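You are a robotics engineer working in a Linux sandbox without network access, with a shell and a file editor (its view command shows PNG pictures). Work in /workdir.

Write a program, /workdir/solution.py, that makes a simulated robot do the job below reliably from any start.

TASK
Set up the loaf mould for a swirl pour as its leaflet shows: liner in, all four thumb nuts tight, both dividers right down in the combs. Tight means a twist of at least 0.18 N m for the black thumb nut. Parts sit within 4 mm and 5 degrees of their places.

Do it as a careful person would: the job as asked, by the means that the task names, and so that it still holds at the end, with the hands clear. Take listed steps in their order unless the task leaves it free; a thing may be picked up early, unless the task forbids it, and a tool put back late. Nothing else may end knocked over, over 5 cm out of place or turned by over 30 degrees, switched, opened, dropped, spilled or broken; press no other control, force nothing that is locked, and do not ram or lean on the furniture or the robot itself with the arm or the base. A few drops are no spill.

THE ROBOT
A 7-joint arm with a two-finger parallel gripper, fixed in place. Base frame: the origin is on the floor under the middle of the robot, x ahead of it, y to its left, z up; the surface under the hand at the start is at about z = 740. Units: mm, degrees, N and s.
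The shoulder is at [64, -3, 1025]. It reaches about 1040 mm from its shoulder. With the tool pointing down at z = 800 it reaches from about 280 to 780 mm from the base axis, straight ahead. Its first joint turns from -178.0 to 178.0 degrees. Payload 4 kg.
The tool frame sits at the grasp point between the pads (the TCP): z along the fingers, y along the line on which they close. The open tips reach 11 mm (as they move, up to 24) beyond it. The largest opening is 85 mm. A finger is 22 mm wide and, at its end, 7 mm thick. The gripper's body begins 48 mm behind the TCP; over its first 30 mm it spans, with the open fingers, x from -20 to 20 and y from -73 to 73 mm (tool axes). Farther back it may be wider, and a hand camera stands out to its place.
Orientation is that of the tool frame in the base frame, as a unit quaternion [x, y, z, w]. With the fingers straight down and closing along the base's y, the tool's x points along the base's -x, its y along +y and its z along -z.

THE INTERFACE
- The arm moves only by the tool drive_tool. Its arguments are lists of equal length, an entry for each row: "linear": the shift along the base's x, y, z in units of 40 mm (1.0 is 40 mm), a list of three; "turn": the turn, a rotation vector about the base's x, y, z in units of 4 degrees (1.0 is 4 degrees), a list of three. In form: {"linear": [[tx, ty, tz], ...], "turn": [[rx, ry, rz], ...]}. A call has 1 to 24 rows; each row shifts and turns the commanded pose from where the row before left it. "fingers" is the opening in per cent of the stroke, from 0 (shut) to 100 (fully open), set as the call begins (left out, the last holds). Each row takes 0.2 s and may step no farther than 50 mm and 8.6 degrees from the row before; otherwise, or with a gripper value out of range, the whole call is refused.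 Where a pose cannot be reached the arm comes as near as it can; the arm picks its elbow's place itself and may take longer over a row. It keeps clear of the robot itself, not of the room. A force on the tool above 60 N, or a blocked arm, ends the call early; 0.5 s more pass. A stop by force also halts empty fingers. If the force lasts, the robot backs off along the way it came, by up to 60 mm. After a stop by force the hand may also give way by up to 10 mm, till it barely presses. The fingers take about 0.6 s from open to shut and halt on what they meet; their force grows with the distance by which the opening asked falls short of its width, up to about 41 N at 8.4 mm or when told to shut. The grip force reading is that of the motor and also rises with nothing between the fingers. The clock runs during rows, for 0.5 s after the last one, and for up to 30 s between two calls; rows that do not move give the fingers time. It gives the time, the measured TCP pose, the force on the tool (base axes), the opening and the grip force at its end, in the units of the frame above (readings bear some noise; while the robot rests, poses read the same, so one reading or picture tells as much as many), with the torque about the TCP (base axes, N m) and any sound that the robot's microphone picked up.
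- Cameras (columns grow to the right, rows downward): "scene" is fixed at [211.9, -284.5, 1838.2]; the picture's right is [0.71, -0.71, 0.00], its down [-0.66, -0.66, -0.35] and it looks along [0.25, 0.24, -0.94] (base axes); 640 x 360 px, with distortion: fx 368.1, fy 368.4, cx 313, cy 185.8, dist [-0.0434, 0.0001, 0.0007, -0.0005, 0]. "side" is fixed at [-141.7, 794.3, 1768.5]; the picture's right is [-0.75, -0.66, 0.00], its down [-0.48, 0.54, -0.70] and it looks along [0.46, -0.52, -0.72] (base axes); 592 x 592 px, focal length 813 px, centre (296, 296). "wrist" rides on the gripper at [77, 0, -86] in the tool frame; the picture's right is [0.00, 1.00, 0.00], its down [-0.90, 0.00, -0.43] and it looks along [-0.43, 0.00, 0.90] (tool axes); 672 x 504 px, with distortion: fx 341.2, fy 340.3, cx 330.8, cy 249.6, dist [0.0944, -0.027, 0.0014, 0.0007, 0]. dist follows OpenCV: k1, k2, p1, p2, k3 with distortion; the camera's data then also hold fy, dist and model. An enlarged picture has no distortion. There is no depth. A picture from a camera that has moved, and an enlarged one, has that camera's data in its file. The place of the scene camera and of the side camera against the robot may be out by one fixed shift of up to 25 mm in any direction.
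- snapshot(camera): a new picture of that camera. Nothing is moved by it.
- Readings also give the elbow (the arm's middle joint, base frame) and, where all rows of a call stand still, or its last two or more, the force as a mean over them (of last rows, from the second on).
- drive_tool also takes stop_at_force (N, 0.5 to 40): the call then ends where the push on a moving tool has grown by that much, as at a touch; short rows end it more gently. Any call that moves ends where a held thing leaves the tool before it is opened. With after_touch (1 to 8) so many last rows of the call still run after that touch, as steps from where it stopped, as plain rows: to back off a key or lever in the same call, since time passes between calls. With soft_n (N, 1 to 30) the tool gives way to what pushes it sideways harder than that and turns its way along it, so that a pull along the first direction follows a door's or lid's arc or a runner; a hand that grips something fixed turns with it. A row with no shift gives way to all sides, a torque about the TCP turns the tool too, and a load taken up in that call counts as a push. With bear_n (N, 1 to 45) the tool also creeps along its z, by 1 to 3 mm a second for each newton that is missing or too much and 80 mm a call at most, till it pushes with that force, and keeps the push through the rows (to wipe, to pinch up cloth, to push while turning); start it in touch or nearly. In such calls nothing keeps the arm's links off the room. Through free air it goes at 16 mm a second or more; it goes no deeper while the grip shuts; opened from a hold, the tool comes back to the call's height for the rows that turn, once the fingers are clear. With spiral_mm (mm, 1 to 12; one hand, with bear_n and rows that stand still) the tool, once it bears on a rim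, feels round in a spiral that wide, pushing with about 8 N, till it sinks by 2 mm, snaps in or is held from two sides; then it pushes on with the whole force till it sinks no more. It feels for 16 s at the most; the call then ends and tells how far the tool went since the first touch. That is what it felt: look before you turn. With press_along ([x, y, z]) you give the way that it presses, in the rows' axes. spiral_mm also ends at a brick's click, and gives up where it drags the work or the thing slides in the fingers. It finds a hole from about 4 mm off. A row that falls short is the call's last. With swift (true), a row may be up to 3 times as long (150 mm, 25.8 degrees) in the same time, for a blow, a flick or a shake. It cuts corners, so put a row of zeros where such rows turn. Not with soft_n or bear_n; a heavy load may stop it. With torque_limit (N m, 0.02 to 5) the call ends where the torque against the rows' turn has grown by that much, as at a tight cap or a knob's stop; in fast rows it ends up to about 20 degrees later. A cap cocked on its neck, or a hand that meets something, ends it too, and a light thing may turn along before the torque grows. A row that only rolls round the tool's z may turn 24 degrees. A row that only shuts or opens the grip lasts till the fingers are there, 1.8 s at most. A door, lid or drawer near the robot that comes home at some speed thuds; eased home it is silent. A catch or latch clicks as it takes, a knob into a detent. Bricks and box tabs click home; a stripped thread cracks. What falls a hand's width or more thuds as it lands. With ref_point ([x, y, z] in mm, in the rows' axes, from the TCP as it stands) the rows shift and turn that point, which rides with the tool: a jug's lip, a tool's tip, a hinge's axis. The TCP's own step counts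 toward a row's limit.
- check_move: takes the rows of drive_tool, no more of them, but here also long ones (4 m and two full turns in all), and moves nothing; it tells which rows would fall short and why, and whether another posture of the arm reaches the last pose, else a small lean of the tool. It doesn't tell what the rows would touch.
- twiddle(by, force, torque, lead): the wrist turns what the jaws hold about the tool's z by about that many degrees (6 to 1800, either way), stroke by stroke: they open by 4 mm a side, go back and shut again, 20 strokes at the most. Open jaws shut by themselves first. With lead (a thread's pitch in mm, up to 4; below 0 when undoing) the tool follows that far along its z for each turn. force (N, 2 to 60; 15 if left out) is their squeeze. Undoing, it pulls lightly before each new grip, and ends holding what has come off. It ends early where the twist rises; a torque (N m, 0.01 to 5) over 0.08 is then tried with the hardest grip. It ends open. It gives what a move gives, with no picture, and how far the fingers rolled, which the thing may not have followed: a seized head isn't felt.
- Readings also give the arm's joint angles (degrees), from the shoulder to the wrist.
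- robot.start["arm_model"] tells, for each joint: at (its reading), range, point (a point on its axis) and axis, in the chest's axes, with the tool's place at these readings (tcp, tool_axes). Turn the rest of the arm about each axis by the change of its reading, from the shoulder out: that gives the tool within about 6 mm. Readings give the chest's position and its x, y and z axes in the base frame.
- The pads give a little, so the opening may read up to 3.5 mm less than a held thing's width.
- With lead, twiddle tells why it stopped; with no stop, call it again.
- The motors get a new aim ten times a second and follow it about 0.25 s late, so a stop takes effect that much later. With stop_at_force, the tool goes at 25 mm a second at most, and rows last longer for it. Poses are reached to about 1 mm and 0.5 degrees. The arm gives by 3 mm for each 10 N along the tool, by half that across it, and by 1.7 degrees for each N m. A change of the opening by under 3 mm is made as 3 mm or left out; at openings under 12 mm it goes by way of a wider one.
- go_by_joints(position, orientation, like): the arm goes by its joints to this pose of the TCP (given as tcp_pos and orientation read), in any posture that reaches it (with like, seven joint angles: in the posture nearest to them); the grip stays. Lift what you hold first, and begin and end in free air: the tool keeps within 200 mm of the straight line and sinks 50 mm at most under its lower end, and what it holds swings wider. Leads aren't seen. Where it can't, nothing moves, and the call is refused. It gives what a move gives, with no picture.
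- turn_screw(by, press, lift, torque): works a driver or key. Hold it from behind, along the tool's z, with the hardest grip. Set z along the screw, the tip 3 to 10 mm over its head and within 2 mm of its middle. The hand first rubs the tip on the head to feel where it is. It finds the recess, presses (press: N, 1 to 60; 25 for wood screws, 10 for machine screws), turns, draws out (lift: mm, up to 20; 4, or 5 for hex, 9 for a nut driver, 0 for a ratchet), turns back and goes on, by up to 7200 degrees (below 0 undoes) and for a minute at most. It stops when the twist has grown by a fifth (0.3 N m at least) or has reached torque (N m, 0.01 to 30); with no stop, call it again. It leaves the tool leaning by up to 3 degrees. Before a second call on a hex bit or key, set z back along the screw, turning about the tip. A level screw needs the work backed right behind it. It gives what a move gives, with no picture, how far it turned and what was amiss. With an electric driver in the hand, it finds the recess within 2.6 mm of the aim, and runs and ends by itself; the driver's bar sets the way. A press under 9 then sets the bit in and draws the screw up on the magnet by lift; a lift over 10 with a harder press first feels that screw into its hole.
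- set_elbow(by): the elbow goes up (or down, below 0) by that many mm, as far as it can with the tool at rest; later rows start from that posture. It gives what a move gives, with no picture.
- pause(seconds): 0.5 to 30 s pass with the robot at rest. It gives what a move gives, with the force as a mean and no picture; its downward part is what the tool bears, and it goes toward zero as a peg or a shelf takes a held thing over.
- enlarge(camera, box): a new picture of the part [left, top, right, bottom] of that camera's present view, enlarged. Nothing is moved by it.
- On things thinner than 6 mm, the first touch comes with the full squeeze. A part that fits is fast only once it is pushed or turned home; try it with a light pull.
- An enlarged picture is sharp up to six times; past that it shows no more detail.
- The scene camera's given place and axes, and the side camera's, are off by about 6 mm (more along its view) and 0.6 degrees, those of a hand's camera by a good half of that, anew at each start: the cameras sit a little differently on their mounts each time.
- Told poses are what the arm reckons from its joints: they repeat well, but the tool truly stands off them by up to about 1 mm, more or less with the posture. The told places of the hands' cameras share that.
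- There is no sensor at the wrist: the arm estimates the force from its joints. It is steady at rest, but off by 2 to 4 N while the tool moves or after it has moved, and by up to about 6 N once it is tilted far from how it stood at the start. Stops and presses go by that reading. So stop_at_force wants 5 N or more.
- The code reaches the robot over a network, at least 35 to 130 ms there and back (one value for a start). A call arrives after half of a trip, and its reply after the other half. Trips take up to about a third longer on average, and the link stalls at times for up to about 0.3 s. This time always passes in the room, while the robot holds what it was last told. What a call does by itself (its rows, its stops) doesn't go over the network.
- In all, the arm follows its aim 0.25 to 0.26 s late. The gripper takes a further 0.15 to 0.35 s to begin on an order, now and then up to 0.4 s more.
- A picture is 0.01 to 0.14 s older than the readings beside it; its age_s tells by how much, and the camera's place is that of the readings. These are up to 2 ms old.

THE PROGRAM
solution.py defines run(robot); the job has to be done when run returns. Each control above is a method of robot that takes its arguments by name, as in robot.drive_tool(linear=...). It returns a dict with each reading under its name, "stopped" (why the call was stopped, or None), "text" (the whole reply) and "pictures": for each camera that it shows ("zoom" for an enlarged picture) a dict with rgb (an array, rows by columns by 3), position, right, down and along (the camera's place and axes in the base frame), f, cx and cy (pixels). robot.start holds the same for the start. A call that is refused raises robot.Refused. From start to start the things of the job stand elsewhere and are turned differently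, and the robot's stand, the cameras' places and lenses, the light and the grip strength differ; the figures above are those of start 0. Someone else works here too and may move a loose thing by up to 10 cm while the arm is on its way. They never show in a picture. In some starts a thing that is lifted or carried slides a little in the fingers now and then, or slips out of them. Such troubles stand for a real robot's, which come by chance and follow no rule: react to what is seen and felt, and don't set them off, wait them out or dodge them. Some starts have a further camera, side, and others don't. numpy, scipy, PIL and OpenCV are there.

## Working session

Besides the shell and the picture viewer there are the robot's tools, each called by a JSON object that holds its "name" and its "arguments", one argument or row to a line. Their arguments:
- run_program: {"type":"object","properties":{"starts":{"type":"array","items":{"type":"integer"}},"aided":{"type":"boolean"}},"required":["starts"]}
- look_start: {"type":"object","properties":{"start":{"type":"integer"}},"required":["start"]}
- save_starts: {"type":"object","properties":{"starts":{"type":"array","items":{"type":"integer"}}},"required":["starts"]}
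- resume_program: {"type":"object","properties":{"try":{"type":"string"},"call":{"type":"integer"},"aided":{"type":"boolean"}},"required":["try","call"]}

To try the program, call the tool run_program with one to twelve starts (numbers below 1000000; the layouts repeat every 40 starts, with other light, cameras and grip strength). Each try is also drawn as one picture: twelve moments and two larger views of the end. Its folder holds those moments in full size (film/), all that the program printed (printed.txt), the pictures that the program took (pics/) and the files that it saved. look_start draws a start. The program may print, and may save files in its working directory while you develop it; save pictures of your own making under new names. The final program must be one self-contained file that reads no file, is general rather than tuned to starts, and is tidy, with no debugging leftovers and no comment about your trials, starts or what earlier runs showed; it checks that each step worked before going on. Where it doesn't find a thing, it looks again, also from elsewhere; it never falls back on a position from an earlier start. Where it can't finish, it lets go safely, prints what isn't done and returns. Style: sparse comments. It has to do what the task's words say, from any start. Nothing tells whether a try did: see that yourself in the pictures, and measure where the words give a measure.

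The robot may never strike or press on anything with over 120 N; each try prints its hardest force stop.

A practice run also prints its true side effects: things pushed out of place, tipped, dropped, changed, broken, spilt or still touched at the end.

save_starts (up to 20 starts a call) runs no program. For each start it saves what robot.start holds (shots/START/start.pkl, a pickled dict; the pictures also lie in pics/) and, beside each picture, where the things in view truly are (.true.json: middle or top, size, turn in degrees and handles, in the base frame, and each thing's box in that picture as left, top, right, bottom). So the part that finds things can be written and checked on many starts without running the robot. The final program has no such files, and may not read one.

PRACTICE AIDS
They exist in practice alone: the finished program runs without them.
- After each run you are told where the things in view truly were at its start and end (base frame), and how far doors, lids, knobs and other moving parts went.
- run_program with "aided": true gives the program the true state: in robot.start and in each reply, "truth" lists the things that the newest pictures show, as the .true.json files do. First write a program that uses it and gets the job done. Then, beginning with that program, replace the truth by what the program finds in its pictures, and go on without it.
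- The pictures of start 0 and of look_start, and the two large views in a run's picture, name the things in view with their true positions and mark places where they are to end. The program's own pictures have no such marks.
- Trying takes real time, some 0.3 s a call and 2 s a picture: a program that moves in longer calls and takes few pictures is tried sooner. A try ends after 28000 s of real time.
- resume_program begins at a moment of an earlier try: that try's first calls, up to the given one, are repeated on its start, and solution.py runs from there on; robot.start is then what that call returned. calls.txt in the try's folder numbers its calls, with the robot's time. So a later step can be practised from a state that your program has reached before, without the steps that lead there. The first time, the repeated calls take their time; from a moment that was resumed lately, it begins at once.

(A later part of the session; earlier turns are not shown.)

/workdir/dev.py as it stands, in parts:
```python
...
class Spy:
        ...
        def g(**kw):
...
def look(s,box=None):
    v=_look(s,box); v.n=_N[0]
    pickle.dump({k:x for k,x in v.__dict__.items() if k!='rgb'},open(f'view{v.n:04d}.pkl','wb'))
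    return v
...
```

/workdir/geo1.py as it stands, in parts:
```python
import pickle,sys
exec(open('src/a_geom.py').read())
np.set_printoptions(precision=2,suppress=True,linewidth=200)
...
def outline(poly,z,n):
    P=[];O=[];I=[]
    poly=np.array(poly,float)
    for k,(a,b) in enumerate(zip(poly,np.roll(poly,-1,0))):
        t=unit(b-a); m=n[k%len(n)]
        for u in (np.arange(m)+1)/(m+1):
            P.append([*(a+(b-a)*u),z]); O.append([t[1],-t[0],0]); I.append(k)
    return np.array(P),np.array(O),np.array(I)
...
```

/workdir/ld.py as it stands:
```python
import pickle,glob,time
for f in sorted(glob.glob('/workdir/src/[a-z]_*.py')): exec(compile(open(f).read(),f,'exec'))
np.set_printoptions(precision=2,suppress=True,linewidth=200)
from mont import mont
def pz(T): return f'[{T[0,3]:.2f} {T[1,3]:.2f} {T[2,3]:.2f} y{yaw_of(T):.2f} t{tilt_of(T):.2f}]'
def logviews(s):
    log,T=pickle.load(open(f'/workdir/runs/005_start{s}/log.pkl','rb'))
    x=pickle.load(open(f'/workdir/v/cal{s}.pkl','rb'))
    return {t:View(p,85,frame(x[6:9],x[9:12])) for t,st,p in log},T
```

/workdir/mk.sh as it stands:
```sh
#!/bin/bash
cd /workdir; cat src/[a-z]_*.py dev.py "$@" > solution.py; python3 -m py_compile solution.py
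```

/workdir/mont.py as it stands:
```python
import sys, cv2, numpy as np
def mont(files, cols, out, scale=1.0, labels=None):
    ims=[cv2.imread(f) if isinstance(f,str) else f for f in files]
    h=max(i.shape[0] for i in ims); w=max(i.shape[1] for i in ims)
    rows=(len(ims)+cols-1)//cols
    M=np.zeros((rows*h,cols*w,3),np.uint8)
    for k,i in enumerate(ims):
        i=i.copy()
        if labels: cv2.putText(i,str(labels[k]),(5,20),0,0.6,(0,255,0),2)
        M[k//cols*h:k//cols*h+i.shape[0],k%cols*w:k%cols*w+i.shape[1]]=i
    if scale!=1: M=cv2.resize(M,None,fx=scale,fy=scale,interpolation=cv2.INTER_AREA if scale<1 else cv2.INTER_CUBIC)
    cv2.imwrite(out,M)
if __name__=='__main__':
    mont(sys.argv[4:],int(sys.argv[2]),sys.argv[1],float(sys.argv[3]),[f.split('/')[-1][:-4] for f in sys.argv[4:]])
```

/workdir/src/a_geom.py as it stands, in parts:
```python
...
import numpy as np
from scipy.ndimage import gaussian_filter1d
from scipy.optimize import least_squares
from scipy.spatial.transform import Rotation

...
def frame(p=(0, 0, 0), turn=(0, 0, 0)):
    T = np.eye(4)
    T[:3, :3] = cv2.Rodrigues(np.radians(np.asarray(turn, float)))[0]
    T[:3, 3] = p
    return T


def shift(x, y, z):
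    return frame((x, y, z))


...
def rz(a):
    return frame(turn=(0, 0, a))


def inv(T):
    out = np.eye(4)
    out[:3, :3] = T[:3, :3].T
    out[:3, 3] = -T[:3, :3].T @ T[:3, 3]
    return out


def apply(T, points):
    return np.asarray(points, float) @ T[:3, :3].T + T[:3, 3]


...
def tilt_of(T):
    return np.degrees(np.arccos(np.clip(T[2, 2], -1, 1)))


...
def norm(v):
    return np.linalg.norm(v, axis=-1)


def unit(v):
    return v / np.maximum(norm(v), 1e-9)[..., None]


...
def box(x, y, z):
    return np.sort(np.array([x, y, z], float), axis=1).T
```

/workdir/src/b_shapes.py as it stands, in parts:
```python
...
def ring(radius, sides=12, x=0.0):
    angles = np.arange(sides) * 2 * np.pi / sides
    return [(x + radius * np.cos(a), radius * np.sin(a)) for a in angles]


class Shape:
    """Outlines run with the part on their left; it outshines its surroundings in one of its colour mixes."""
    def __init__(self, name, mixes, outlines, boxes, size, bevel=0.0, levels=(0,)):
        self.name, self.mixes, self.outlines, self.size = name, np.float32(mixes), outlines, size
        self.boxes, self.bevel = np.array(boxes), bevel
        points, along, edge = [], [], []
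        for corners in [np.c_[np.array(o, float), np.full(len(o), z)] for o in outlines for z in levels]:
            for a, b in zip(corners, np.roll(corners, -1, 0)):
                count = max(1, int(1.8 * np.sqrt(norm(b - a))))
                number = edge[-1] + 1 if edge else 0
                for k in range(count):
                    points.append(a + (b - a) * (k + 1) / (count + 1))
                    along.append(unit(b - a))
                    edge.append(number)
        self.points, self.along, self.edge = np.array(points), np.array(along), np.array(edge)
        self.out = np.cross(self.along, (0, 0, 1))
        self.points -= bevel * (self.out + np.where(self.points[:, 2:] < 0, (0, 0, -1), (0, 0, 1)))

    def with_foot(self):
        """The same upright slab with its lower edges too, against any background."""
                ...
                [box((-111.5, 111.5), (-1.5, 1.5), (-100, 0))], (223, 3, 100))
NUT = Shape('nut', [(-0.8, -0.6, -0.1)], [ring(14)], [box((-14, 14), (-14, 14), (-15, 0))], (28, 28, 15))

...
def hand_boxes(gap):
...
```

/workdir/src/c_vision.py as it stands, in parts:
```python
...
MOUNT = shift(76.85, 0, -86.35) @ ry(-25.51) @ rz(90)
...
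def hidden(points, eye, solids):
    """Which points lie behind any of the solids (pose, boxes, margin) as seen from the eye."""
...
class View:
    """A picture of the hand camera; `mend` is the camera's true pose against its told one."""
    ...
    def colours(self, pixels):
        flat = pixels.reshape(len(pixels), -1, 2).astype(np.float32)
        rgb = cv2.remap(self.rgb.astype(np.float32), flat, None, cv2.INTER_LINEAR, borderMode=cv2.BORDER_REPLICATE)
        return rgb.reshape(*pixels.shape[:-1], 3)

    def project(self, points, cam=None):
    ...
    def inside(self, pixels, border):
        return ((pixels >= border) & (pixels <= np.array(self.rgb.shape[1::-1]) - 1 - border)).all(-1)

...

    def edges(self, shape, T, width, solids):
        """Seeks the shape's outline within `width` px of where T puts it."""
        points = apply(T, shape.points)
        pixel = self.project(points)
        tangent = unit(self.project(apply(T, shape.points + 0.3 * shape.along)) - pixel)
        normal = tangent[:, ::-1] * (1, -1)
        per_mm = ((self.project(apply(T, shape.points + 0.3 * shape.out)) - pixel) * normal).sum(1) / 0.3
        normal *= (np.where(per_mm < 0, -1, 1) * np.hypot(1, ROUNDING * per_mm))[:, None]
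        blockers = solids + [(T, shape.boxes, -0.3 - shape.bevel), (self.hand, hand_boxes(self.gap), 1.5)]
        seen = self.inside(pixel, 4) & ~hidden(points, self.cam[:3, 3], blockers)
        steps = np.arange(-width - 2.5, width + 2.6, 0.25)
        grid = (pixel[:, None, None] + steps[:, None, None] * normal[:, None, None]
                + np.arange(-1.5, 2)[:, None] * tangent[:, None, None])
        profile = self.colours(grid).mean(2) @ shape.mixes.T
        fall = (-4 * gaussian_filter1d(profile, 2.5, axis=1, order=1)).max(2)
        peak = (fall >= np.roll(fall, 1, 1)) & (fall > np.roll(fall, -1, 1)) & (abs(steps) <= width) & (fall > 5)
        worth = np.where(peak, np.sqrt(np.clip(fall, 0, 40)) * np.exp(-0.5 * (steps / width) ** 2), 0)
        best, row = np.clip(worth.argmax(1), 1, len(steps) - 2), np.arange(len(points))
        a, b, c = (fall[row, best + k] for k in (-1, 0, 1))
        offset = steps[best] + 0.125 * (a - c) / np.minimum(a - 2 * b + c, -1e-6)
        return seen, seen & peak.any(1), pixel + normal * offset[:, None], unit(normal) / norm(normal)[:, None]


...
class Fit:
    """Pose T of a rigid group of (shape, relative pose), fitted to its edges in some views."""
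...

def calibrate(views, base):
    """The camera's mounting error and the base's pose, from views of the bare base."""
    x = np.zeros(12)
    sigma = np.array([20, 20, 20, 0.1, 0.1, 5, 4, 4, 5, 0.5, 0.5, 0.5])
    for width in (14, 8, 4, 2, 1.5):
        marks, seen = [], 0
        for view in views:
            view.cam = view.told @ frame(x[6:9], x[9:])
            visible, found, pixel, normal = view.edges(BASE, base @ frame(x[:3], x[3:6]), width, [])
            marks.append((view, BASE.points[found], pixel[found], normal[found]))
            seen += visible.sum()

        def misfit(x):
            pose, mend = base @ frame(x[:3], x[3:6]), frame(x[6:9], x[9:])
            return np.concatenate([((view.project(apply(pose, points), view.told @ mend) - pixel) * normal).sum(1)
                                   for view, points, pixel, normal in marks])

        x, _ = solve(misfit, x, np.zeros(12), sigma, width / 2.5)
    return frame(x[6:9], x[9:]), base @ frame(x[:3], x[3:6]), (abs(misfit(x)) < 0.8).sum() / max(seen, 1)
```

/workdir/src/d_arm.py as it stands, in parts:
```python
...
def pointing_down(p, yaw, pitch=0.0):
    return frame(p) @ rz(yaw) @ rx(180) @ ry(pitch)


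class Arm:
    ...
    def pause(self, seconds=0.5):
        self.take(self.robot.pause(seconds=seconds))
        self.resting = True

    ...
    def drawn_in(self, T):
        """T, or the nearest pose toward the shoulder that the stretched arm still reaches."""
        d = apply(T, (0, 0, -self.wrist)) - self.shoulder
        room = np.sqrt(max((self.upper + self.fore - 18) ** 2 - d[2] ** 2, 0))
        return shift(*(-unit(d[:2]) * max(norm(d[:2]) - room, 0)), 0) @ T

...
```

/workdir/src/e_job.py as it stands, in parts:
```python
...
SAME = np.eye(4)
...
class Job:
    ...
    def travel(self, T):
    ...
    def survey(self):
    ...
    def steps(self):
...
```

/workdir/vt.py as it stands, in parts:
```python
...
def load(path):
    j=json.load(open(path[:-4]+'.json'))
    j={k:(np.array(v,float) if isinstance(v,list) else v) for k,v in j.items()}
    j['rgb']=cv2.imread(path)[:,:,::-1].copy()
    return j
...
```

View /workdir/v/a.png

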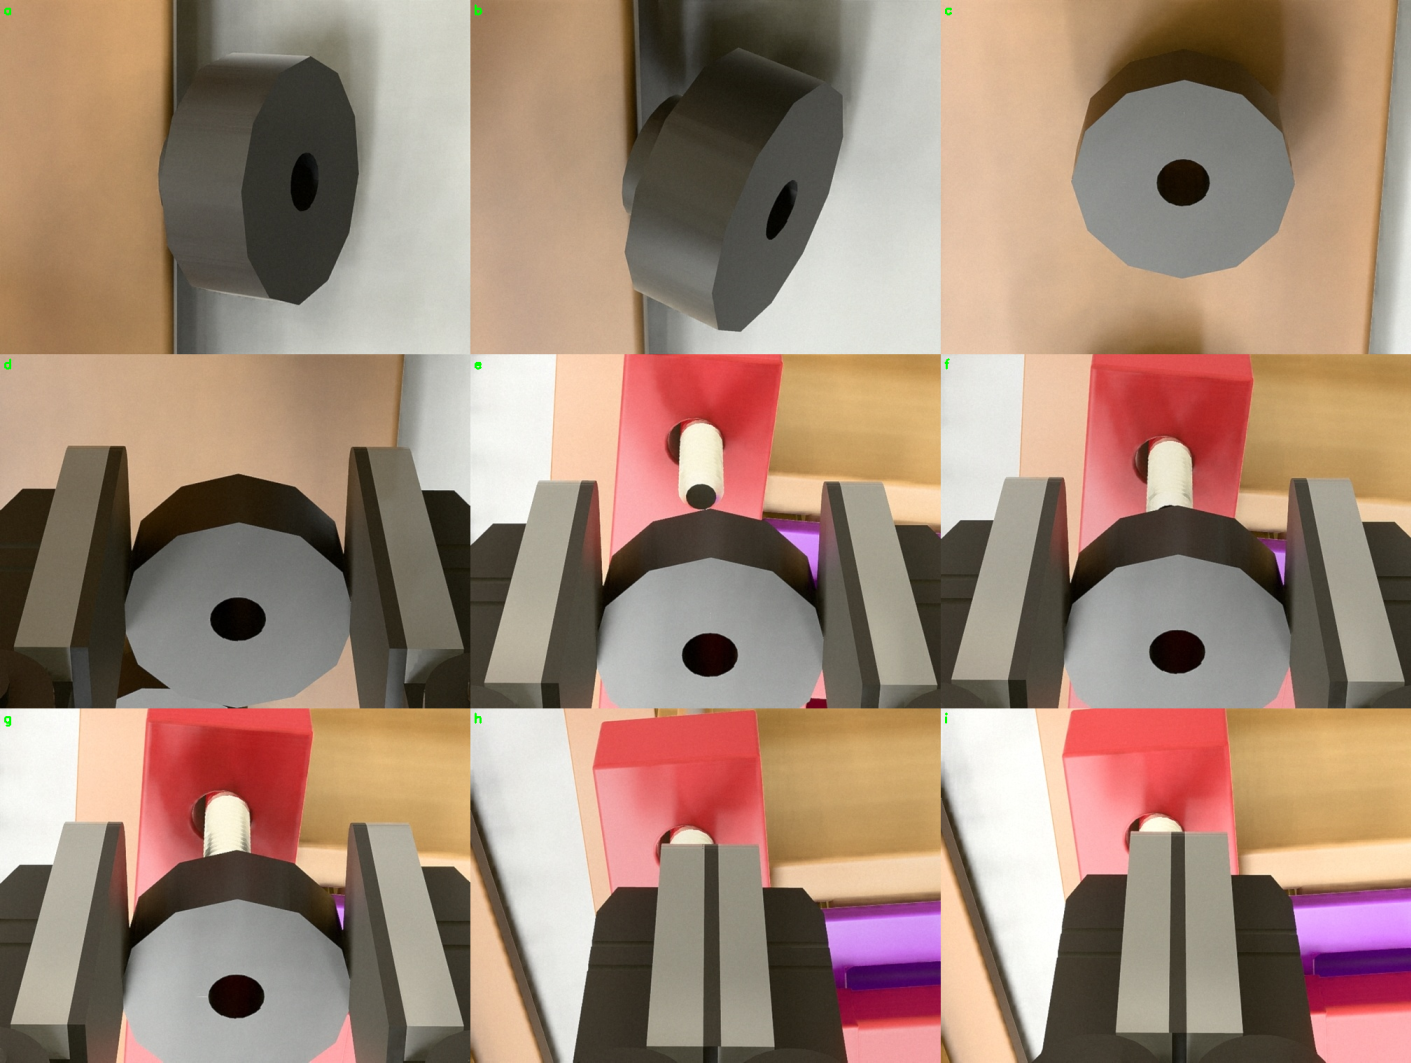

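```bash
cd /workdir && python3 - <<'E'
import re
p='src/b_shapes.py'; s=open(p).read()
s=s.replace('''        self.points -= bevel * (self.out + np.where(self.points[:, 2:] < 0, (0, 0, -1), (0, 0, 1)))
''','''        self.points -= bevel * (self.out + np.where(self.points[:, 2:] < 0, (0, 0, -1), (0, 0, 1)))
        self.flank = np.zeros(len(points), bool)
''')
s=s.replace('''ANY = [''','''class Turned:
    """A round part: its rims, and lines down its flanks that count only where they form the silhouette."""

    def __init__(self, name, steps, bore):
        self.name, self.mixes, self.bevel = name, np.float32(ANY), 0.0
        self.size = (2 * steps[0][0], 2 * steps[0][0], -steps[-1][2])
        self.boxes = np.array([box((-x, x), (-y, y), (top, bottom)) for radius, top, bottom in steps
                               for x, y in ring(radius, 32)[1:8]])
        lines = [(radius, [z], False) for radius, top, bottom in steps for z in (top, bottom)]
        lines += [(bore, [z], False) for z in (0, -self.size[2])]
        lines += [(radius, np.arange(top - 1.5, bottom, -2.3), True) for radius, top, bottom in steps]
        marks = [(x, y, z, edge, flank) for edge, (radius, levels, flank) in enumerate(lines) for z in levels
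                 for x, y in ring(radius, 24 if flank else int(2 * radius + 8))]
        marks = np.array(marks)
        self.points, self.edge, self.flank = marks[:, :3], marks[:, 3].astype(int), marks[:, 4] > 0
        self.out = unit(self.points * (1, 1, 0))
        self.along = np.where(self.flank[:, None], (0, 0, 1), np.cross((0, 0, 1), self.out))


ANY = [''',1)
s=s.replace('''NUT = Shape('nut', [(-0.8, -0.6, -0.1)], [ring(14)], [box((-14, 14), (-14, 14), (-15, 0))], (28, 28, 15))''',
"NUT = Turned('thumb nut', [(13.85, 0, -10), (7, -10, -15)], 3.3)")
open(p,'w').write(s)
p='src/c_vision.py'; s=open(p).read()
s=s.replace('''    def edges(self, shape, T, width, solids):
        """Seeks the shape's outline within `width` px of where T puts it."""
        points = apply(T, shape.points)
        pixel = self.project(points)
        tangent = unit(self.project(apply(T, shape.points + 0.3 * shape.along)) - pixel)
        normal''','''    def outline(self, shape, T, solids):
        """Which of the shape's points show, their pixels, and the way their edges run there."""
        points, eye = apply(T, shape.points), self.cam[:3, 3]
        pixel = self.project(points)
        tangent = unit(self.project(apply(T, shape.points + 0.3 * shape.along)) - pixel)
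        grazing = abs((unit(apply(inv(T), eye) - shape.points) * shape.out).sum(1)) < 0.135
        seen = self.inside(pixel, 4) & (grazing | ~shape.flank)
        seen[seen] = ~hidden(points[seen], eye, solids + [(T, shape.boxes, -0.3 - shape.bevel)])
        return seen, pixel, tangent

    def edges(self, shape, T, width, solids):
        """Seeks the shape's outline within `width` px of where T puts it."""
        seen, pixel, tangent = self.outline(shape, T, solids + [(self.hand, hand_boxes(self.gap), 1.5)])
        normal''')
s=s.replace('''        blockers = solids + [(T, shape.boxes, -0.3 - shape.bevel), (self.hand, hand_boxes(self.gap), 1.5)]
        seen = self.inside(pixel, 4) & ~hidden(points, self.cam[:3, 3], blockers)
''','')
s=s.replace("np.arange(len(points))\n        a, b, c","np.arange(len(pixel))\n        a, b, c")
s=s.replace('''def calibrate(''','''def pointing(axis):
    """The shortest turn that takes z to the axis."""
    swing = np.cross((0, 0, 1), axis) + (1e-9, 0, 0)
    return frame(turn=unit(swing) * np.degrees(np.arccos(np.clip(unit(np.asarray(axis, float))[2], -1, 1))))


def edge_windows(view, point, reach):
    """Edge strength in eight directions round a point, as windows of `reach` px about each pixel."""
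    half = int(norm(view.project(point + 22 * view.cam[:3, 0]) - view.project(point))) + 2 * reach
    corner = np.rint(view.project(point)) - half
    patch = view.colours(corner + np.stack(np.meshgrid(*[np.arange(2 * half)] * 2), -1))
    down, right = np.gradient(cv2.GaussianBlur(patch, (0, 0), 0.8), axis=(0, 1))
    full = np.hypot(norm(down), norm(right)) + 1e-3
    maps = [(norm(down * np.cos(a) - right * np.sin(a)) / full) ** 6 * full / (full + 7)
            for a in np.arange(8) * np.pi / 8]
    maps = np.array([cv2.GaussianBlur(m, (0, 0), 0.7) for m in maps])
    return sliding_window_view(maps, (2 * reach + 1,) * 2, (1, 2)), corner + reach


def search_turned(shape, views, point, spread, count=5):
    """The best few poses of a round part that lies any way up with its middle within `spread` of the point."""
    shifts = np.stack(np.meshgrid(*[np.arange(-s, s + 0.1, 0.7) for s in spread]), -1).reshape(-1, 3)
    tables = []
    for view in views:
        moves = np.rint(view.project(point + shifts) - view.project(point)).astype(int)
        reach = abs(moves).max()
        tables.append((view, moves + reach, *edge_windows(view, point, reach)))
    found = []
    for k, z in enumerate(np.linspace(-1, 1, 300)):
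        T = frame(point) @ pointing(apply(rz(137.5 * k), (np.sqrt(1 - z * z), 0, z))) @ shift(0, 0, 6)
        score = np.zeros(len(shifts))
        for view, moves, windows, corner in tables:
            seen, pixel, tangent = view.outline(shape, T, [])
            i, j = np.rint(pixel[seen] - corner).astype(int).T
            way = np.rint(np.arctan2(*tangent[seen].T[::-1]) * 8 / np.pi).astype(int) % 8
            score += (windows[way, j, i].sum(0) - 0.2 * len(way))[moves[:, 1], moves[:, 0]]
        found.append((score.max(), frame(shifts[score.argmax()]) @ T))
    best = []
    for score, T in sorted(found, key=lambda f: -f[0]):
        if all(T[:3, 2] @ other[:3, 2] < 0.93 for other in best):
            best.append(T)
    return best[:count]


def calibrate(''')
open(p,'w').write(s)
p='src/a_geom.py'; s=open(p).read()
s=s.replace("from scipy.ndimage import gaussian_filter1d\nfrom scipy.optimize import least_squares\n","from numpy.lib.stride_tricks import sliding_window_view\nfrom scipy.ndimage import gaussian_filter1d\n")
open(p,'w').write(s)
E
cat >> ld.py <<'E'
def mkview(d):
    v=View.__new__(View); v.__dict__.update(d); return v
def shrink(v,k):
    w=mkview(v.__dict__); w.rgb=cv2.resize(v.rgb,None,fx=k,fy=k,interpolation=cv2.INTER_AREA); w.f=v.f*k; w.centre=(v.centre+.5)*k-.5; return w
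def crop(fit,k=0,size=150,S=300):
    view,pts,pix,nor=fit.marks[k]
    c=view.project(apply(fit.T,(0,0,-6))); r=norm(view.project(apply(fit.T,(0,0,-6))+22*view.cam[:3,0])-c); sc=S/(2*r)
    M=np.float32([[sc,0,S/2-sc*c[0]],[0,sc,S/2-sc*c[1]]])
    im=cv2.warpAffine(view.rgb[...,::-1].copy(),M,(S,S),flags=cv2.INTER_CUBIC)
    q=view.project(apply(fit.T,pts)); e=((q-pix)*nor).sum(1)
    for a,x in zip(q,e): cv2.circle(im,tuple(np.rint(((a-c)*sc+S/2)*16).astype(int).tolist()),24,(0,255,0) if abs(x)<.8 else (0,0,255),-1,cv2.LINE_AA,4)
    return im
E
cat > t2.py <<'E'
exec(open('ld.py').read())
ims=[]
rng=np.random.default_rng(0)
for s in (21,16,29,27):
    D=pickle.load(open(f'runs/021_start{s}/nuts.pkl','rb'))
    for t,(v,z) in zip(D['truth'],D['near']):
      for v in (mkview(v),shrink(mkview(z),1/3)):
        t0=time.time()
        c=np.array(t['centre'])+rng.uniform(-3,3,3)*(1,1,0)
        C=search_turned(NUT,[v],c,(6,6,3)); t1=time.time()
        F=[Fit([(NUT,SAME)],T,[v],(2,2,2,8,8,.01),widths=(3,2,1.5)) for T in C]
        f=max(F,key=lambda f:f.seen*(f.share-.5))
        print(s,t['centre'],t['tilt'],'|',apply(f.T,(0,0,-7.5)),' '.join(f'{"*" if g is f else ""}{tilt_of(g.T):.0f}:{g.share:.2f}/{g.seen}' for g in F),f'{t1-t0:.1f} {time.time()-t1:.1f}')
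        ims.append(crop(f,S=200))
mont(ims,8,'v/a.png')
E
python3 t2.py
```

```text
21 [383.0, -513.0, 747.0] 180 | [ 382.73 -511.5   746.65] *179:0.80/146 156:0.65/201 22:0.72/130 3:0.83/94 18:0.79/84 0.2 0.1
21 [383.0, -513.0, 747.0] 180 | [ 383.02 -511.81  747.89] *179:0.76/144 155:0.64/195 22:0.75/131 14:0.75/84 47:0.65/84 0.3 0.1
21 [443.0, -477.0, 758.0] 0 | [ 440.76 -473.43  756.12] 1:0.88/101 18:0.57/159 *17:0.92/130 33:0.66/93 7:0.84/87 0.2 0.1
21 [443.0, -477.0, 758.0] 0 | [ 440.8  -473.34  756.1 ] 0:0.87/99 18:0.44/162 *16:0.80/134 164:0.46/230 4:0.92/90 0.3 0.1
21 [509.0, -437.0, 758.0] 0 | [ 505.3  -433.65  754.52] 15:0.85/137 16:0.90/134 *17:0.95/134 164:0.56/230 5:0.82/94 0.2 0.1
21 [509.0, -437.0, 758.0] 0 | [ 506.43 -433.    755.65] 15:0.81/135 *16:0.87/131 28:0.67/125 164:0.49/230 4:0.94/94 0.2 0.1
21 [591.0, -493.0, 753.0] 90 | [ 590.02 -492.44  749.25] *69:0.59/82 5:0.52/107 107:0.38/125 35:0.57/91 154:0.44/185 0.2 0.1
21 [591.0, -493.0, 753.0] 90 | [ 590.89 -492.4   753.48] *90:0.87/91 19:0.43/83 38:0.54/87 146:0.38/121 55:0.36/80 0.3 0.1
16 [347.0, -597.0, 753.0] 90 | [ 346.69 -593.11  754.71] 20:0.54/127 156:0.50/161 72:0.56/98 *109:0.58/110 39:0.56/87 0.2 0.1
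16 [347.0, -597.0, 753.0] 90 | [ 346.56 -598.19  750.69] 111:0.48/111 151:0.48/146 19:0.40/131 72:0.52/98 *43:0.54/83 0.3 0.1
16 [422.0, -577.0, 758.0] 0 | [ 421.47 -574.2   756.53] *17:0.86/137 7:0.76/103 18:0.75/130 3:0.83/95 35:0.71/94 0.2 0.1
16 [422.0, -577.0, 758.0] 0 | [ 421.36 -573.66  754.5 ] 16:0.78/134 2:0.81/98 30:0.67/113 *17:0.85/131 7:0.81/102 0.3 0.1
16 [518.0, -585.0, 750.0] 25 | [ 517.95 -585.53  750.67] *23:0.79/119 20:0.69/123 9:0.62/95 29:0.65/102 7:0.67/95 0.2 0.1
16 [518.0, -585.0, 750.0] 25 | [ 517.87 -585.17  748.73] 18:0.69/139 *23:0.86/99 6:0.58/90 35:0.51/87 20:0.59/87 0.2 0.1
16 [565.0, -582.0, 750.0] 24 | [ 565.22 -582.46  748.73] 18:0.62/144 3:0.69/103 *24:0.90/101 30:0.58/96 15:0.70/88 0.2 0.1
16 [565.0, -582.0, 750.0] 24 | [ 563.14 -583.02  746.12] *21:0.82/139 24:0.79/97 44:0.60/84 8:0.84/104 15:0.64/85 0.3 0.1
29 [402.0, -517.0, 758.0] 0 | [ 401.62 -514.12  755.87] 1:0.87/99 32:0.80/96 *17:0.86/136 5:0.84/96 82:0.31/93 0.2 0.1
29 [402.0, -517.0, 758.0] 0 | [ 401.67 -513.98  755.48] 2:0.88/96 17:0.71/154 *17:0.79/136 39:0.59/85 164:0.45/239 0.3 0.1
29 [551.0, -535.0, 752.0] 52 | [ 550.61 -534.32  751.15] 21:0.67/148 158:0.49/203 170:0.50/143 *53:0.89/84 37:0.62/88 0.2 0.1
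29 [551.0, -535.0, 752.0] 52 | [ 550.78 -534.35  751.5 ] *53:0.94/84 151:0.48/150 21:0.67/138 169:0.47/148 36:0.57/92 0.3 0.1
29 [609.0, -507.0, 758.0] 0 | [ 607.7  -503.44  755.68] *16:0.88/138 16:0.83/142 34:0.82/99 3:0.81/99 164:0.55/241 0.3 0.1
29 [609.0, -507.0, 758.0] 0 | [ 607.92 -503.67  756.48] *16:0.86/138 16:0.84/136 32:0.72/109 164:0.48/242 4:0.93/91 0.3 0.1
29 [686.0, -503.0, 758.0] 0 | [ 685.42 -500.7   757.19] 5:0.83/126 *15:0.82/143 5:0.82/121 174:0.50/208 36:0.61/87 0.2 0.1
29 [686.0, -503.0, 758.0] 0 | [ 684.68 -501.5   756.3 ] *13:0.81/140 1:0.78/124 6:0.75/113 174:0.41/206 25:0.53/92 0.2 0.1
27 [439.0, -513.0, 758.0] 0 | [ 436.86 -510.69  756.01] 15:0.86/137 *14:0.90/136 28:0.68/123 4:0.86/96 166:0.55/233 0.2 0.1
27 [439.0, -513.0, 758.0] 0 | [ 437.71 -510.01  756.08] 5:0.79/115 *15:0.87/135 28:0.65/124 165:0.53/232 4:0.87/100 0.2 0.1
27 [521.0, -499.0, 758.0] 0 | [ 519.06 -497.24  755.24] *15:0.91/138 3:0.82/103 16:0.93/132 30:0.78/99 9:0.83/103 0.2 0.1
27 [521.0, -499.0, 758.0] 0 | [ 520.22 -496.64  756.43] 15:0.85/137 4:0.87/103 9:0.83/120 166:0.50/236 *14:0.89/132 0.2 0.1
27 [607.0, -521.0, 758.0] 0 | [ 606.42 -517.36  755.98] 0:0.90/102 17:0.74/148 *17:0.87/136 10:0.75/99 174:0.45/197 0.2 0.1
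27 [607.0, -521.0, 758.0] 0 | [ 606.44 -517.49  756.1 ] 1:0.88/104 16:0.77/136 174:0.46/196 *17:0.93/136 11:0.82/109 0.3 0.1
27 [696.0, -509.0, 758.0] 0 | [ 695.7  -506.04  755.45] 1:0.76/126 12:0.79/136 9:0.86/103 *10:0.88/127 15:0.79/100 0.2 0.1
27 [696.0, -509.0, 758.0] 0 | [ 696.07 -506.6   757.34] 9:0.84/131 *7:0.88/130 12:0.80/136 173:0.49/229 2:0.85/120 0.3 0.1
```

View /workdir/v/a.png

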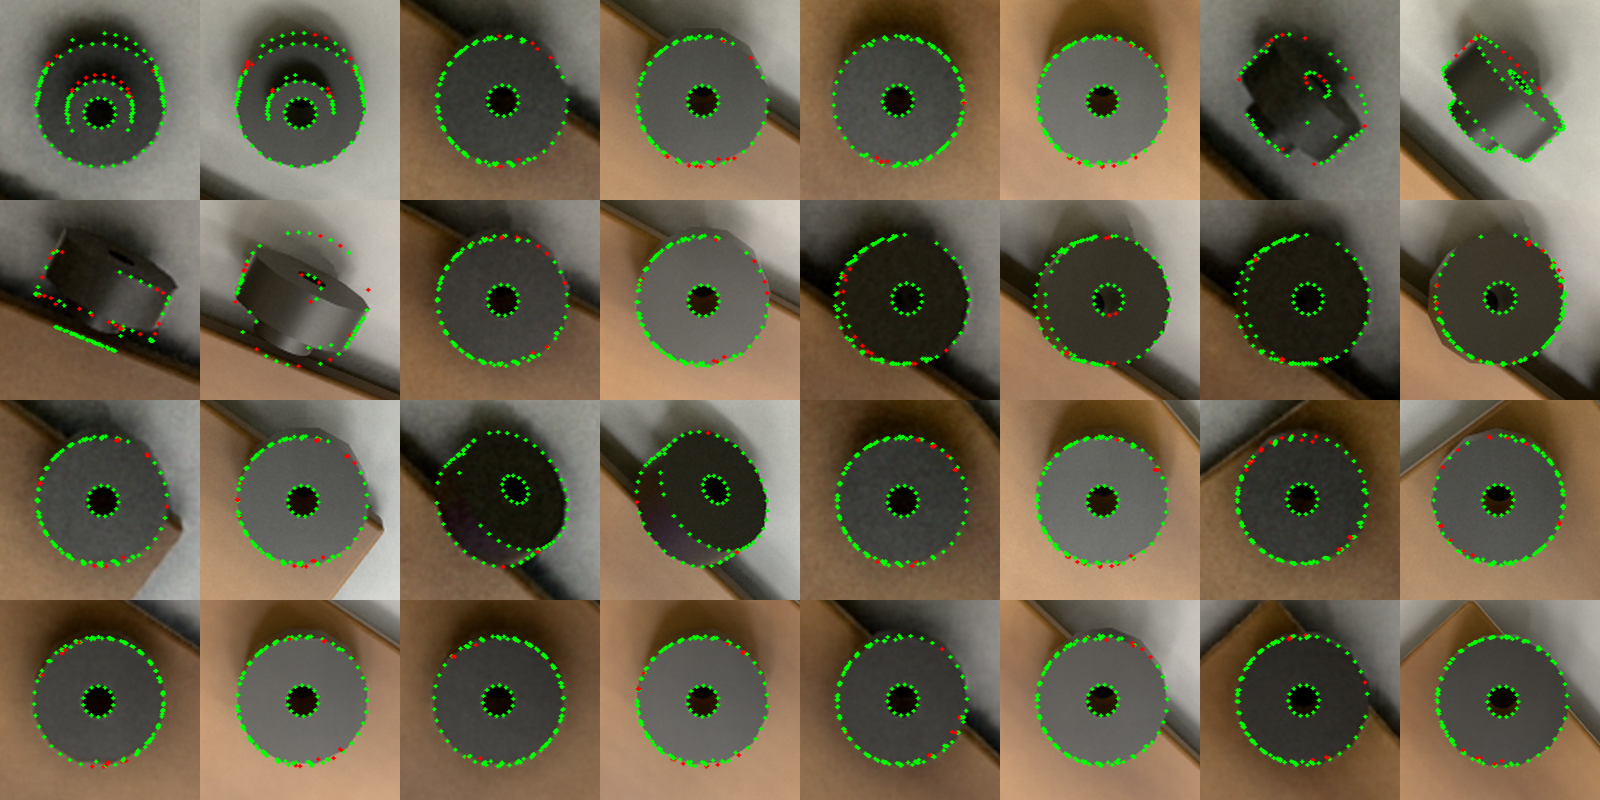

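```bash
cd /workdir && rm -f resume.pkl && cat > e11.py <<'E'
def run(robot):
    robot=Spy(robot); j=Job(robot); a=j.arm; D={}
    T=list(robot.truth)
    j.survey(); D['base']=j.base; D['over']=[]; D['near']=[]
    for x,y in ((330,-410),(450,-470),(570,-410)):
        j.travel(a.drawn_in(pointing_down((x,y,1090),0,22))); D['over'].append(a.look().__dict__); T+=list(robot.truth)
    N={tuple(t['centre']):t for t in T if 'nut' in t['name']}; D['truth']=list(N.values()); D['all']=T
    for n in N:
        n=np.array(n); az=np.degrees(np.arctan2(n[1],n[0]-60)); P=[]
        for side in (-100,100):
            j.travel(a.drawn_in(shift(n[0],n[1],755)@rz(az)@pointing_down((-32,side,155),0,25.5)))
            a.pause(); v=mk.__new__(View); v.__dict__.update(D['over'][0]); c=v.project(n,a.pose@MOUNT@a.mend)
            z=a.look([c[0]-112,c[1]-84,c[0]+112,c[1]+84]); P.append(z.__dict__)
        D['near'].append(P)
    pickle.dump(D,open('nuts.pkl','wb'))
mk=View
E
./mk.sh e11.py
```

```text
(no output)
```

{"name": "run_program", "arguments": {
  "starts": [16,21,25,29,31,3],
  "aided": true
}}

```text
start 16: the program ran to its end; ended at 93 s after 55 calls; force stops 0; side effects: none; picture: runs/022_start16/film.png
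truly, at the start (base frame, mm): grooved mould base middle [470.0, -135.0, 798.0], turned -94.0 degrees; purple mould liner middle [445.0, -379.0, 787.0], turned -87.0 degrees; long mould wall middle [495.0, 289.0, 789.0], turned 5.0 degrees; short mould wall middle [448.0, 91.0, 785.0], turned -85.0 degrees; red comb clamp middle [368.0, -481.0, 758.0], turned -87.0 degrees; swirl divider middle [504.0, 193.0, 801.0], turned 5.0 degrees; long mould wall middle [500.0, 239.0, 789.0], turned 5.0 degrees; short mould wall middle [577.0, 103.0, 785.0], turned -85.0 degrees; red comb clamp middle [563.0, -468.0, 758.0], turned 99.0 degrees; swirl divider middle [508.0, 148.0, 801.0], turned 5.0 degrees; black thumb nut middle [347.0, -597.0, 753.0], turned -1.0 degrees; black thumb nut middle [422.0, -577.0, 758.0], turned -49.0 degrees; black thumb nut middle [518.0, -585.0, 750.0], turned 66.0 degrees; black thumb nut middle [565.0, -582.0, 750.0], turned -8.0 degrees; slotted parts board middle [504.0, 191.0, 753.0], turned -85.0 degrees
truly, at the end (base frame, mm): grooved mould base middle [470.0, -135.0, 798.0], turned -94.0 degrees; purple mould liner middle [445.0, -379.0, 787.0], turned -87.0 degrees; long mould wall middle [495.0, 289.0, 789.0], turned 5.0 degrees; short mould wall middle [448.0, 91.0, 785.0], turned -85.0 degrees; red comb clamp middle [368.0, -481.0, 758.0], turned -87.0 degrees; swirl divider middle [504.0, 193.0, 801.0], turned 5.0 degrees; long mould wall middle [500.0, 239.0, 789.0], turned 5.0 degrees; short mould wall middle [577.0, 103.0, 785.0], turned -85.0 degrees; red comb clamp middle [563.0, -468.0, 758.0], turned 99.0 degrees; swirl divider middle [508.0, 148.0, 801.0], turned 5.0 degrees; black thumb nut middle [347.0,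 -597.0, 753.0], turned -1.0 degrees; black thumb nut middle [422.0, -577.0, 758.0], turned -49.0 degrees; black thumb nut middle [518.0, -585.0, 750.0], turned 66.0 degrees; black thumb nut middle [565.0, -582.0, 750.0], turned -8.0 degrees; carton leaflet middle [791.0, -350.0, 873.0], turned -90.0 degrees; fittings board middle [450.0, -454.0, 745.0], turned -87.0 degrees

start 21: the program ran to its end; ended at 96 s after 55 calls; force stops 0; side effects: none; picture: runs/022_start21/film.png
truly, at the start (base frame, mm): grooved mould base middle [457.0, -34.0, 798.0], turned -87.0 degrees; purple mould liner middle [461.0, -278.0, 787.0], turned -87.0 degrees; long mould wall middle [515.0, 402.0, 789.0], turned -7.0 degrees; short mould wall middle [427.0, 218.0, 785.0], turned -97.0 degrees; red comb clamp middle [384.0, -379.0, 758.0], turned -87.0 degrees; swirl divider middle [503.0, 307.0, 801.0], turned -7.0 degrees; long mould wall middle [509.0, 352.0, 789.0], turned -7.0 degrees; short mould wall middle [556.0, 203.0, 785.0], turned -97.0 degrees; red comb clamp middle [549.0, -371.0, 758.0], turned -87.0 degrees; swirl divider middle [498.0, 262.0, 801.0], turned -7.0 degrees; black thumb nut middle [383.0, -513.0, 747.0], turned 29.0 degrees; black thumb nut middle [443.0, -477.0, 758.0], turned -158.0 degrees; black thumb nut middle [509.0, -437.0, 758.0], turned -87.0 degrees; black thumb nut middle [591.0, -493.0, 753.0], turned 1.0 degrees; slotted parts board middle [503.0, 305.0, 753.0], turned -97.0 degrees; loaf mould leaflet middle [791.0, 190.0, 873.0], turned -90.0 degrees
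truly, at the end (base frame, mm): grooved mould base middle [457.0, -34.0, 798.0], turned -87.0 degrees; purple mould liner middle [461.0, -278.0, 787.0], turned -87.0 degrees; long mould wall middle [515.0, 402.0, 789.0], turned -7.0 degrees; short mould wall middle [427.0, 218.0, 785.0], turned -97.0 degrees; red comb clamp middle [384.0, -379.0, 758.0], turned -87.0 degrees; swirl divider middle [503.0, 307.0, 801.0], turned -7.0 degrees; long mould wall middle [509.0, 352.0, 789.0], turned -7.0 degrees; short mould wall middle [556.0, 203.0, 785.0], turned -97.0 degrees; red comb clamp middle [549.0, -371.0, 758.0], turned -87.0 degrees; swirl divider middle [498.0, 262.0, 801.0], turned -7.0 degrees; black thumb nut middle [383.0, -513.0, 747.0], turned 29.0 degrees; black thumb nut middle [443.0, -477.0, 758.0], turned -158.0 degrees; black thumb nut middle [509.0, -437.0, 758.0], turned -87.0 degrees; black thumb nut middle [591.0, -493.0, 753.0], turned 1.0 degrees; carton leaflet middle [791.0, -250.0, 873.0], turned -90.0 degrees; fittings board middle [465.0, -353.0, 745.0], turned -87.0 degrees

start 25: the program ran to its end; ended at 93 s after 59 calls; force stops 0; side effects: none; picture: runs/022_start25/film.png
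truly, at the start (base frame, mm): grooved mould base middle [511.0, -121.0, 798.0], turned -90.0 degrees; purple mould liner middle [522.0, -363.0, 787.0], turned -91.0 degrees; long mould wall middle [508.0, 302.0, 789.0], turned -2.0 degrees; short mould wall middle [436.0, 111.0, 785.0], turned -92.0 degrees; red comb clamp middle [438.0, -459.0, 758.0], turned -91.0 degrees; swirl divider middle [504.0, 205.0, 801.0], turned -2.0 degrees; long mould wall middle [506.0, 252.0, 789.0], turned -2.0 degrees; short mould wall middle [566.0, 107.0, 785.0], turned -92.0 degrees; red comb clamp middle [604.0, -461.0, 758.0], turned -91.0 degrees; swirl divider middle [503.0, 160.0, 801.0], turned -2.0 degrees; black thumb nut middle [408.0, -601.0, 747.0], turned 20.0 degrees; black thumb nut middle [459.0, -538.0, 758.0], turned -16.0 degrees; black thumb nut middle [526.0, -540.0, 758.0], turned -175.0 degrees; black thumb nut middle [632.0, -575.0, 749.0], turned -76.0 degrees; fittings board middle [521.0, -438.0, 745.0], turned -91.0 degrees
truly, at the end (base frame, mm): grooved mould base middle [511.0, -121.0, 798.0], turned -90.0 degrees; purple mould liner middle [522.0, -363.0, 787.0], turned -91.0 degrees; long mould wall middle [508.0, 302.0, 789.0], turned -2.0 degrees; short mould wall middle [436.0, 111.0, 785.0], turned -92.0 degrees; red comb clamp middle [438.0, -459.0, 758.0], turned -91.0 degrees; swirl divider middle [504.0, 205.0, 801.0], turned -2.0 degrees; long mould wall middle [506.0, 252.0, 789.0], turned -2.0 degrees; short mould wall middle [566.0, 107.0, 785.0], turned -92.0 degrees; red comb clamp middle [604.0, -461.0, 758.0], turned -91.0 degrees; swirl divider middle [503.0, 160.0, 801.0], turned -2.0 degrees; black thumb nut middle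 [408.0, -601.0, 747.0], turned 20.0 degrees; black thumb nut middle [459.0, -538.0, 758.0], turned -16.0 degrees; black thumb nut middle [526.0, -540.0, 758.0], turned -175.0 degrees; black thumb nut middle [632.0, -575.0, 749.0], turned -76.0 degrees; carton leaflet middle [841.0, -350.0, 873.0], turned -90.0 degrees; fittings board middle [521.0, -438.0, 745.0], turned -91.0 degrees

start 29: the program ran to its end; ended at 89 s after 57 calls; force stops 0; side effects: none; picture: runs/022_start29/film.png
truly, at the start (base frame, mm): grooved mould base middle [554.0, -81.0, 798.0], turned -90.0 degrees; purple mould liner middle [549.0, -326.0, 787.0], turned -93.0 degrees; long mould wall middle [565.0, 353.0, 789.0], turned -7.0 degrees; short mould wall middle [477.0, 169.0, 785.0], turned -97.0 degrees; red comb clamp middle [462.0, -419.0, 758.0], turned -93.0 degrees; swirl divider middle [553.0, 258.0, 801.0], turned -7.0 degrees; long mould wall middle [559.0, 304.0, 789.0], turned -7.0 degrees; short mould wall middle [606.0, 154.0, 785.0], turned -97.0 degrees; red comb clamp middle [628.0, -427.0, 758.0], turned -93.0 degrees; swirl divider middle [548.0, 213.0, 801.0], turned -7.0 degrees; black thumb nut middle [402.0, -517.0, 758.0], turned -71.0 degrees; black thumb nut middle [551.0, -535.0, 752.0], turned 53.0 degrees; black thumb nut middle [609.0, -507.0, 758.0], turned -174.0 degrees; black thumb nut middle [686.0, -503.0, 758.0], turned 143.0 degrees; slotted parts board middle [553.0, 256.0, 753.0], turned -97.0 degrees
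truly, at the end (base frame, mm): grooved mould base middle [554.0, -81.0, 798.0], turned -90.0 degrees; purple mould liner middle [549.0, -326.0, 787.0], turned -93.0 degrees; long mould wall middle [565.0, 353.0, 789.0], turned -7.0 degrees; short mould wall middle [477.0, 169.0, 785.0], turned -97.0 degrees; red comb clamp middle [462.0, -419.0, 758.0], turned -93.0 degrees; swirl divider middle [553.0, 258.0, 801.0], turned -7.0 degrees; long mould wall middle [559.0, 304.0, 789.0], turned -7.0 degrees; short mould wall middle [606.0, 154.0, 785.0], turned -97.0 degrees; red comb clamp middle [628.0, -427.0, 758.0], turned -93.0 degrees; swirl divider middle [548.0, 213.0, 801.0], turned -7.0 degrees; black thumb nut middle [402.0, -517.0, 758.0], turned -71.0 degrees; black thumb nut middle [551.0, -535.0, 752.0], turned 53.0 degrees; black thumb nut middle [609.0, -507.0, 758.0], turned -174.0 degrees; black thumb nut middle [686.0, -503.0, 758.0], turned 143.0 degrees; carton leaflet middle [891.0, -300.0, 873.0], turned -90.0 degrees; fittings board middle [546.0, -401.0, 745.0], turned -93.0 degrees

start 31: the program ran to its end; ended at 94 s after 55 calls; force stops 0; side effects: none; picture: runs/022_start31/film.png
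truly, at the start (base frame, mm): grooved mould base middle [464.0, -73.0, 798.0], turned -102.0 degrees; purple mould liner middle [458.0, -330.0, 787.0], turned -87.0 degrees; long mould wall middle [489.0, 353.0, 789.0], turned 3.0 degrees; short mould wall middle [434.0, 157.0, 785.0], turned -87.0 degrees; red comb clamp middle [381.0, -433.0, 758.0], turned -87.0 degrees; swirl divider middle [494.0, 257.0, 801.0], turned 3.0 degrees; long mould wall middle [492.0, 303.0, 789.0], turned 3.0 degrees; short mould wall middle [564.0, 163.0, 785.0], turned -87.0 degrees; red comb clamp middle [547.0, -423.0, 758.0], turned -87.0 degrees; swirl divider middle [496.0, 212.0, 801.0], turned 3.0 degrees; black thumb nut middle [354.0, -533.0, 758.0], turned -135.0 degrees; black thumb nut middle [434.0, -504.0, 758.0], turned 3.0 degrees; black thumb nut middle [491.0, -495.0, 758.0], turned -170.0 degrees; black thumb nut middle [589.0, -537.0, 753.0], turned -151.0 degrees; slotted parts board middle [494.0, 255.0, 753.0], turned -87.0 degrees; loaf mould leaflet middle [781.0, 150.0, 873.0], turned -90.0 degrees
truly, at the end (base frame, mm): grooved mould base middle [464.0, -73.0, 798.0], turned -102.0 degrees; purple mould liner middle [458.0, -330.0, 787.0], turned -87.0 degrees; long mould wall middle [489.0, 353.0, 789.0], turned 3.0 degrees; short mould wall middle [434.0, 157.0, 785.0], turned -87.0 degrees; red comb clamp middle [381.0, -433.0, 758.0], turned -87.0 degrees; swirl divider middle [494.0, 257.0, 801.0], turned 3.0 degrees; long mould wall middle [492.0, 303.0, 789.0], turned 3.0 degrees; short mould wall middle [564.0, 163.0, 785.0], turned -87.0 degrees; red comb clamp middle [547.0, -423.0, 758.0], turned -87.0 degrees; swirl divider middle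 [496.0, 212.0, 801.0], turned 3.0 degrees; black thumb nut middle [354.0, -533.0, 758.0], turned -135.0 degrees; black thumb nut middle [434.0, -504.0, 758.0], turned 3.0 degrees; black thumb nut middle [491.0, -495.0, 758.0], turned -170.0 degrees; black thumb nut middle [589.0, -537.0, 753.0], turned -151.0 degrees; carton leaflet middle [791.0, -300.0, 873.0], turned -90.0 degrees; fittings board middle [463.0, -405.0, 745.0], turned -87.0 degrees

start 3: the program ran to its end; ended at 93 s after 55 calls; force stops 0; side effects: none; picture: runs/022_start3/film.png
truly, at the start (base frame, mm): grooved mould base middle [453.0, -121.0, 798.0], turned -99.0 degrees; purple mould liner middle [443.0, -369.0, 787.0], turned -88.0 degrees; long mould wall middle [516.0, 304.0, 789.0], turned -5.0 degrees; short mould wall middle [436.0, 117.0, 785.0], turned -95.0 degrees; red comb clamp middle [364.0, -470.0, 758.0], turned -88.0 degrees; swirl divider middle [508.0, 208.0, 801.0], turned -5.0 degrees; long mould wall middle [512.0, 254.0, 789.0], turned -5.0 degrees; short mould wall middle [565.0, 106.0, 785.0], turned -95.0 degrees; red comb clamp middle [530.0, -463.0, 758.0], turned -88.0 degrees; swirl divider middle [505.0, 163.0, 801.0], turned -5.0 degrees; black thumb nut middle [354.0, -567.0, 758.0], turned 14.0 degrees; black thumb nut middle [437.0, -562.0, 758.0], turned -128.0 degrees; black thumb nut middle [500.0, -578.0, 749.0], turned -147.0 degrees; black thumb nut middle [593.0, -537.0, 758.0], turned 114.0 degrees; loaf mould leaflet middle [791.0, 90.0, 873.0], turned -90.0 degrees; slotted parts board middle [508.0, 206.0, 753.0], turned -95.0 degrees
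truly, at the end (base frame, mm): grooved mould base middle [453.0, -121.0, 798.0], turned -99.0 degrees; purple mould liner middle [443.0, -369.0, 787.0], turned -88.0 degrees; long mould wall middle [516.0, 304.0, 789.0], turned -5.0 degrees; short mould wall middle [436.0, 117.0, 785.0], turned -95.0 degrees; red comb clamp middle [364.0, -470.0, 758.0], turned -88.0 degrees; swirl divider middle [508.0, 208.0, 801.0], turned -5.0 degrees; long mould wall middle [512.0, 254.0, 789.0], turned -5.0 degrees; short mould wall middle [565.0, 106.0, 785.0], turned -95.0 degrees; red comb clamp middle [530.0, -463.0, 758.0], turned -88.0 degrees; swirl divider middle [505.0, 163.0, 801.0], turned -5.0 degrees; black thumb nut middle [354.0, -567.0, 758.0], turned 14.0 degrees; black thumb nut middle [437.0, -562.0, 758.0], turned -128.0 degrees; black thumb nut middle [500.0, -578.0, 749.0], turned -147.0 degrees; black thumb nut middle [593.0, -537.0, 758.0], turned 114.0 degrees; carton leaflet middle [791.0, -350.0, 873.0], turned -90.0 degrees; fittings board middle [446.0, -444.0, 745.0], turned -88.0 degrees
```

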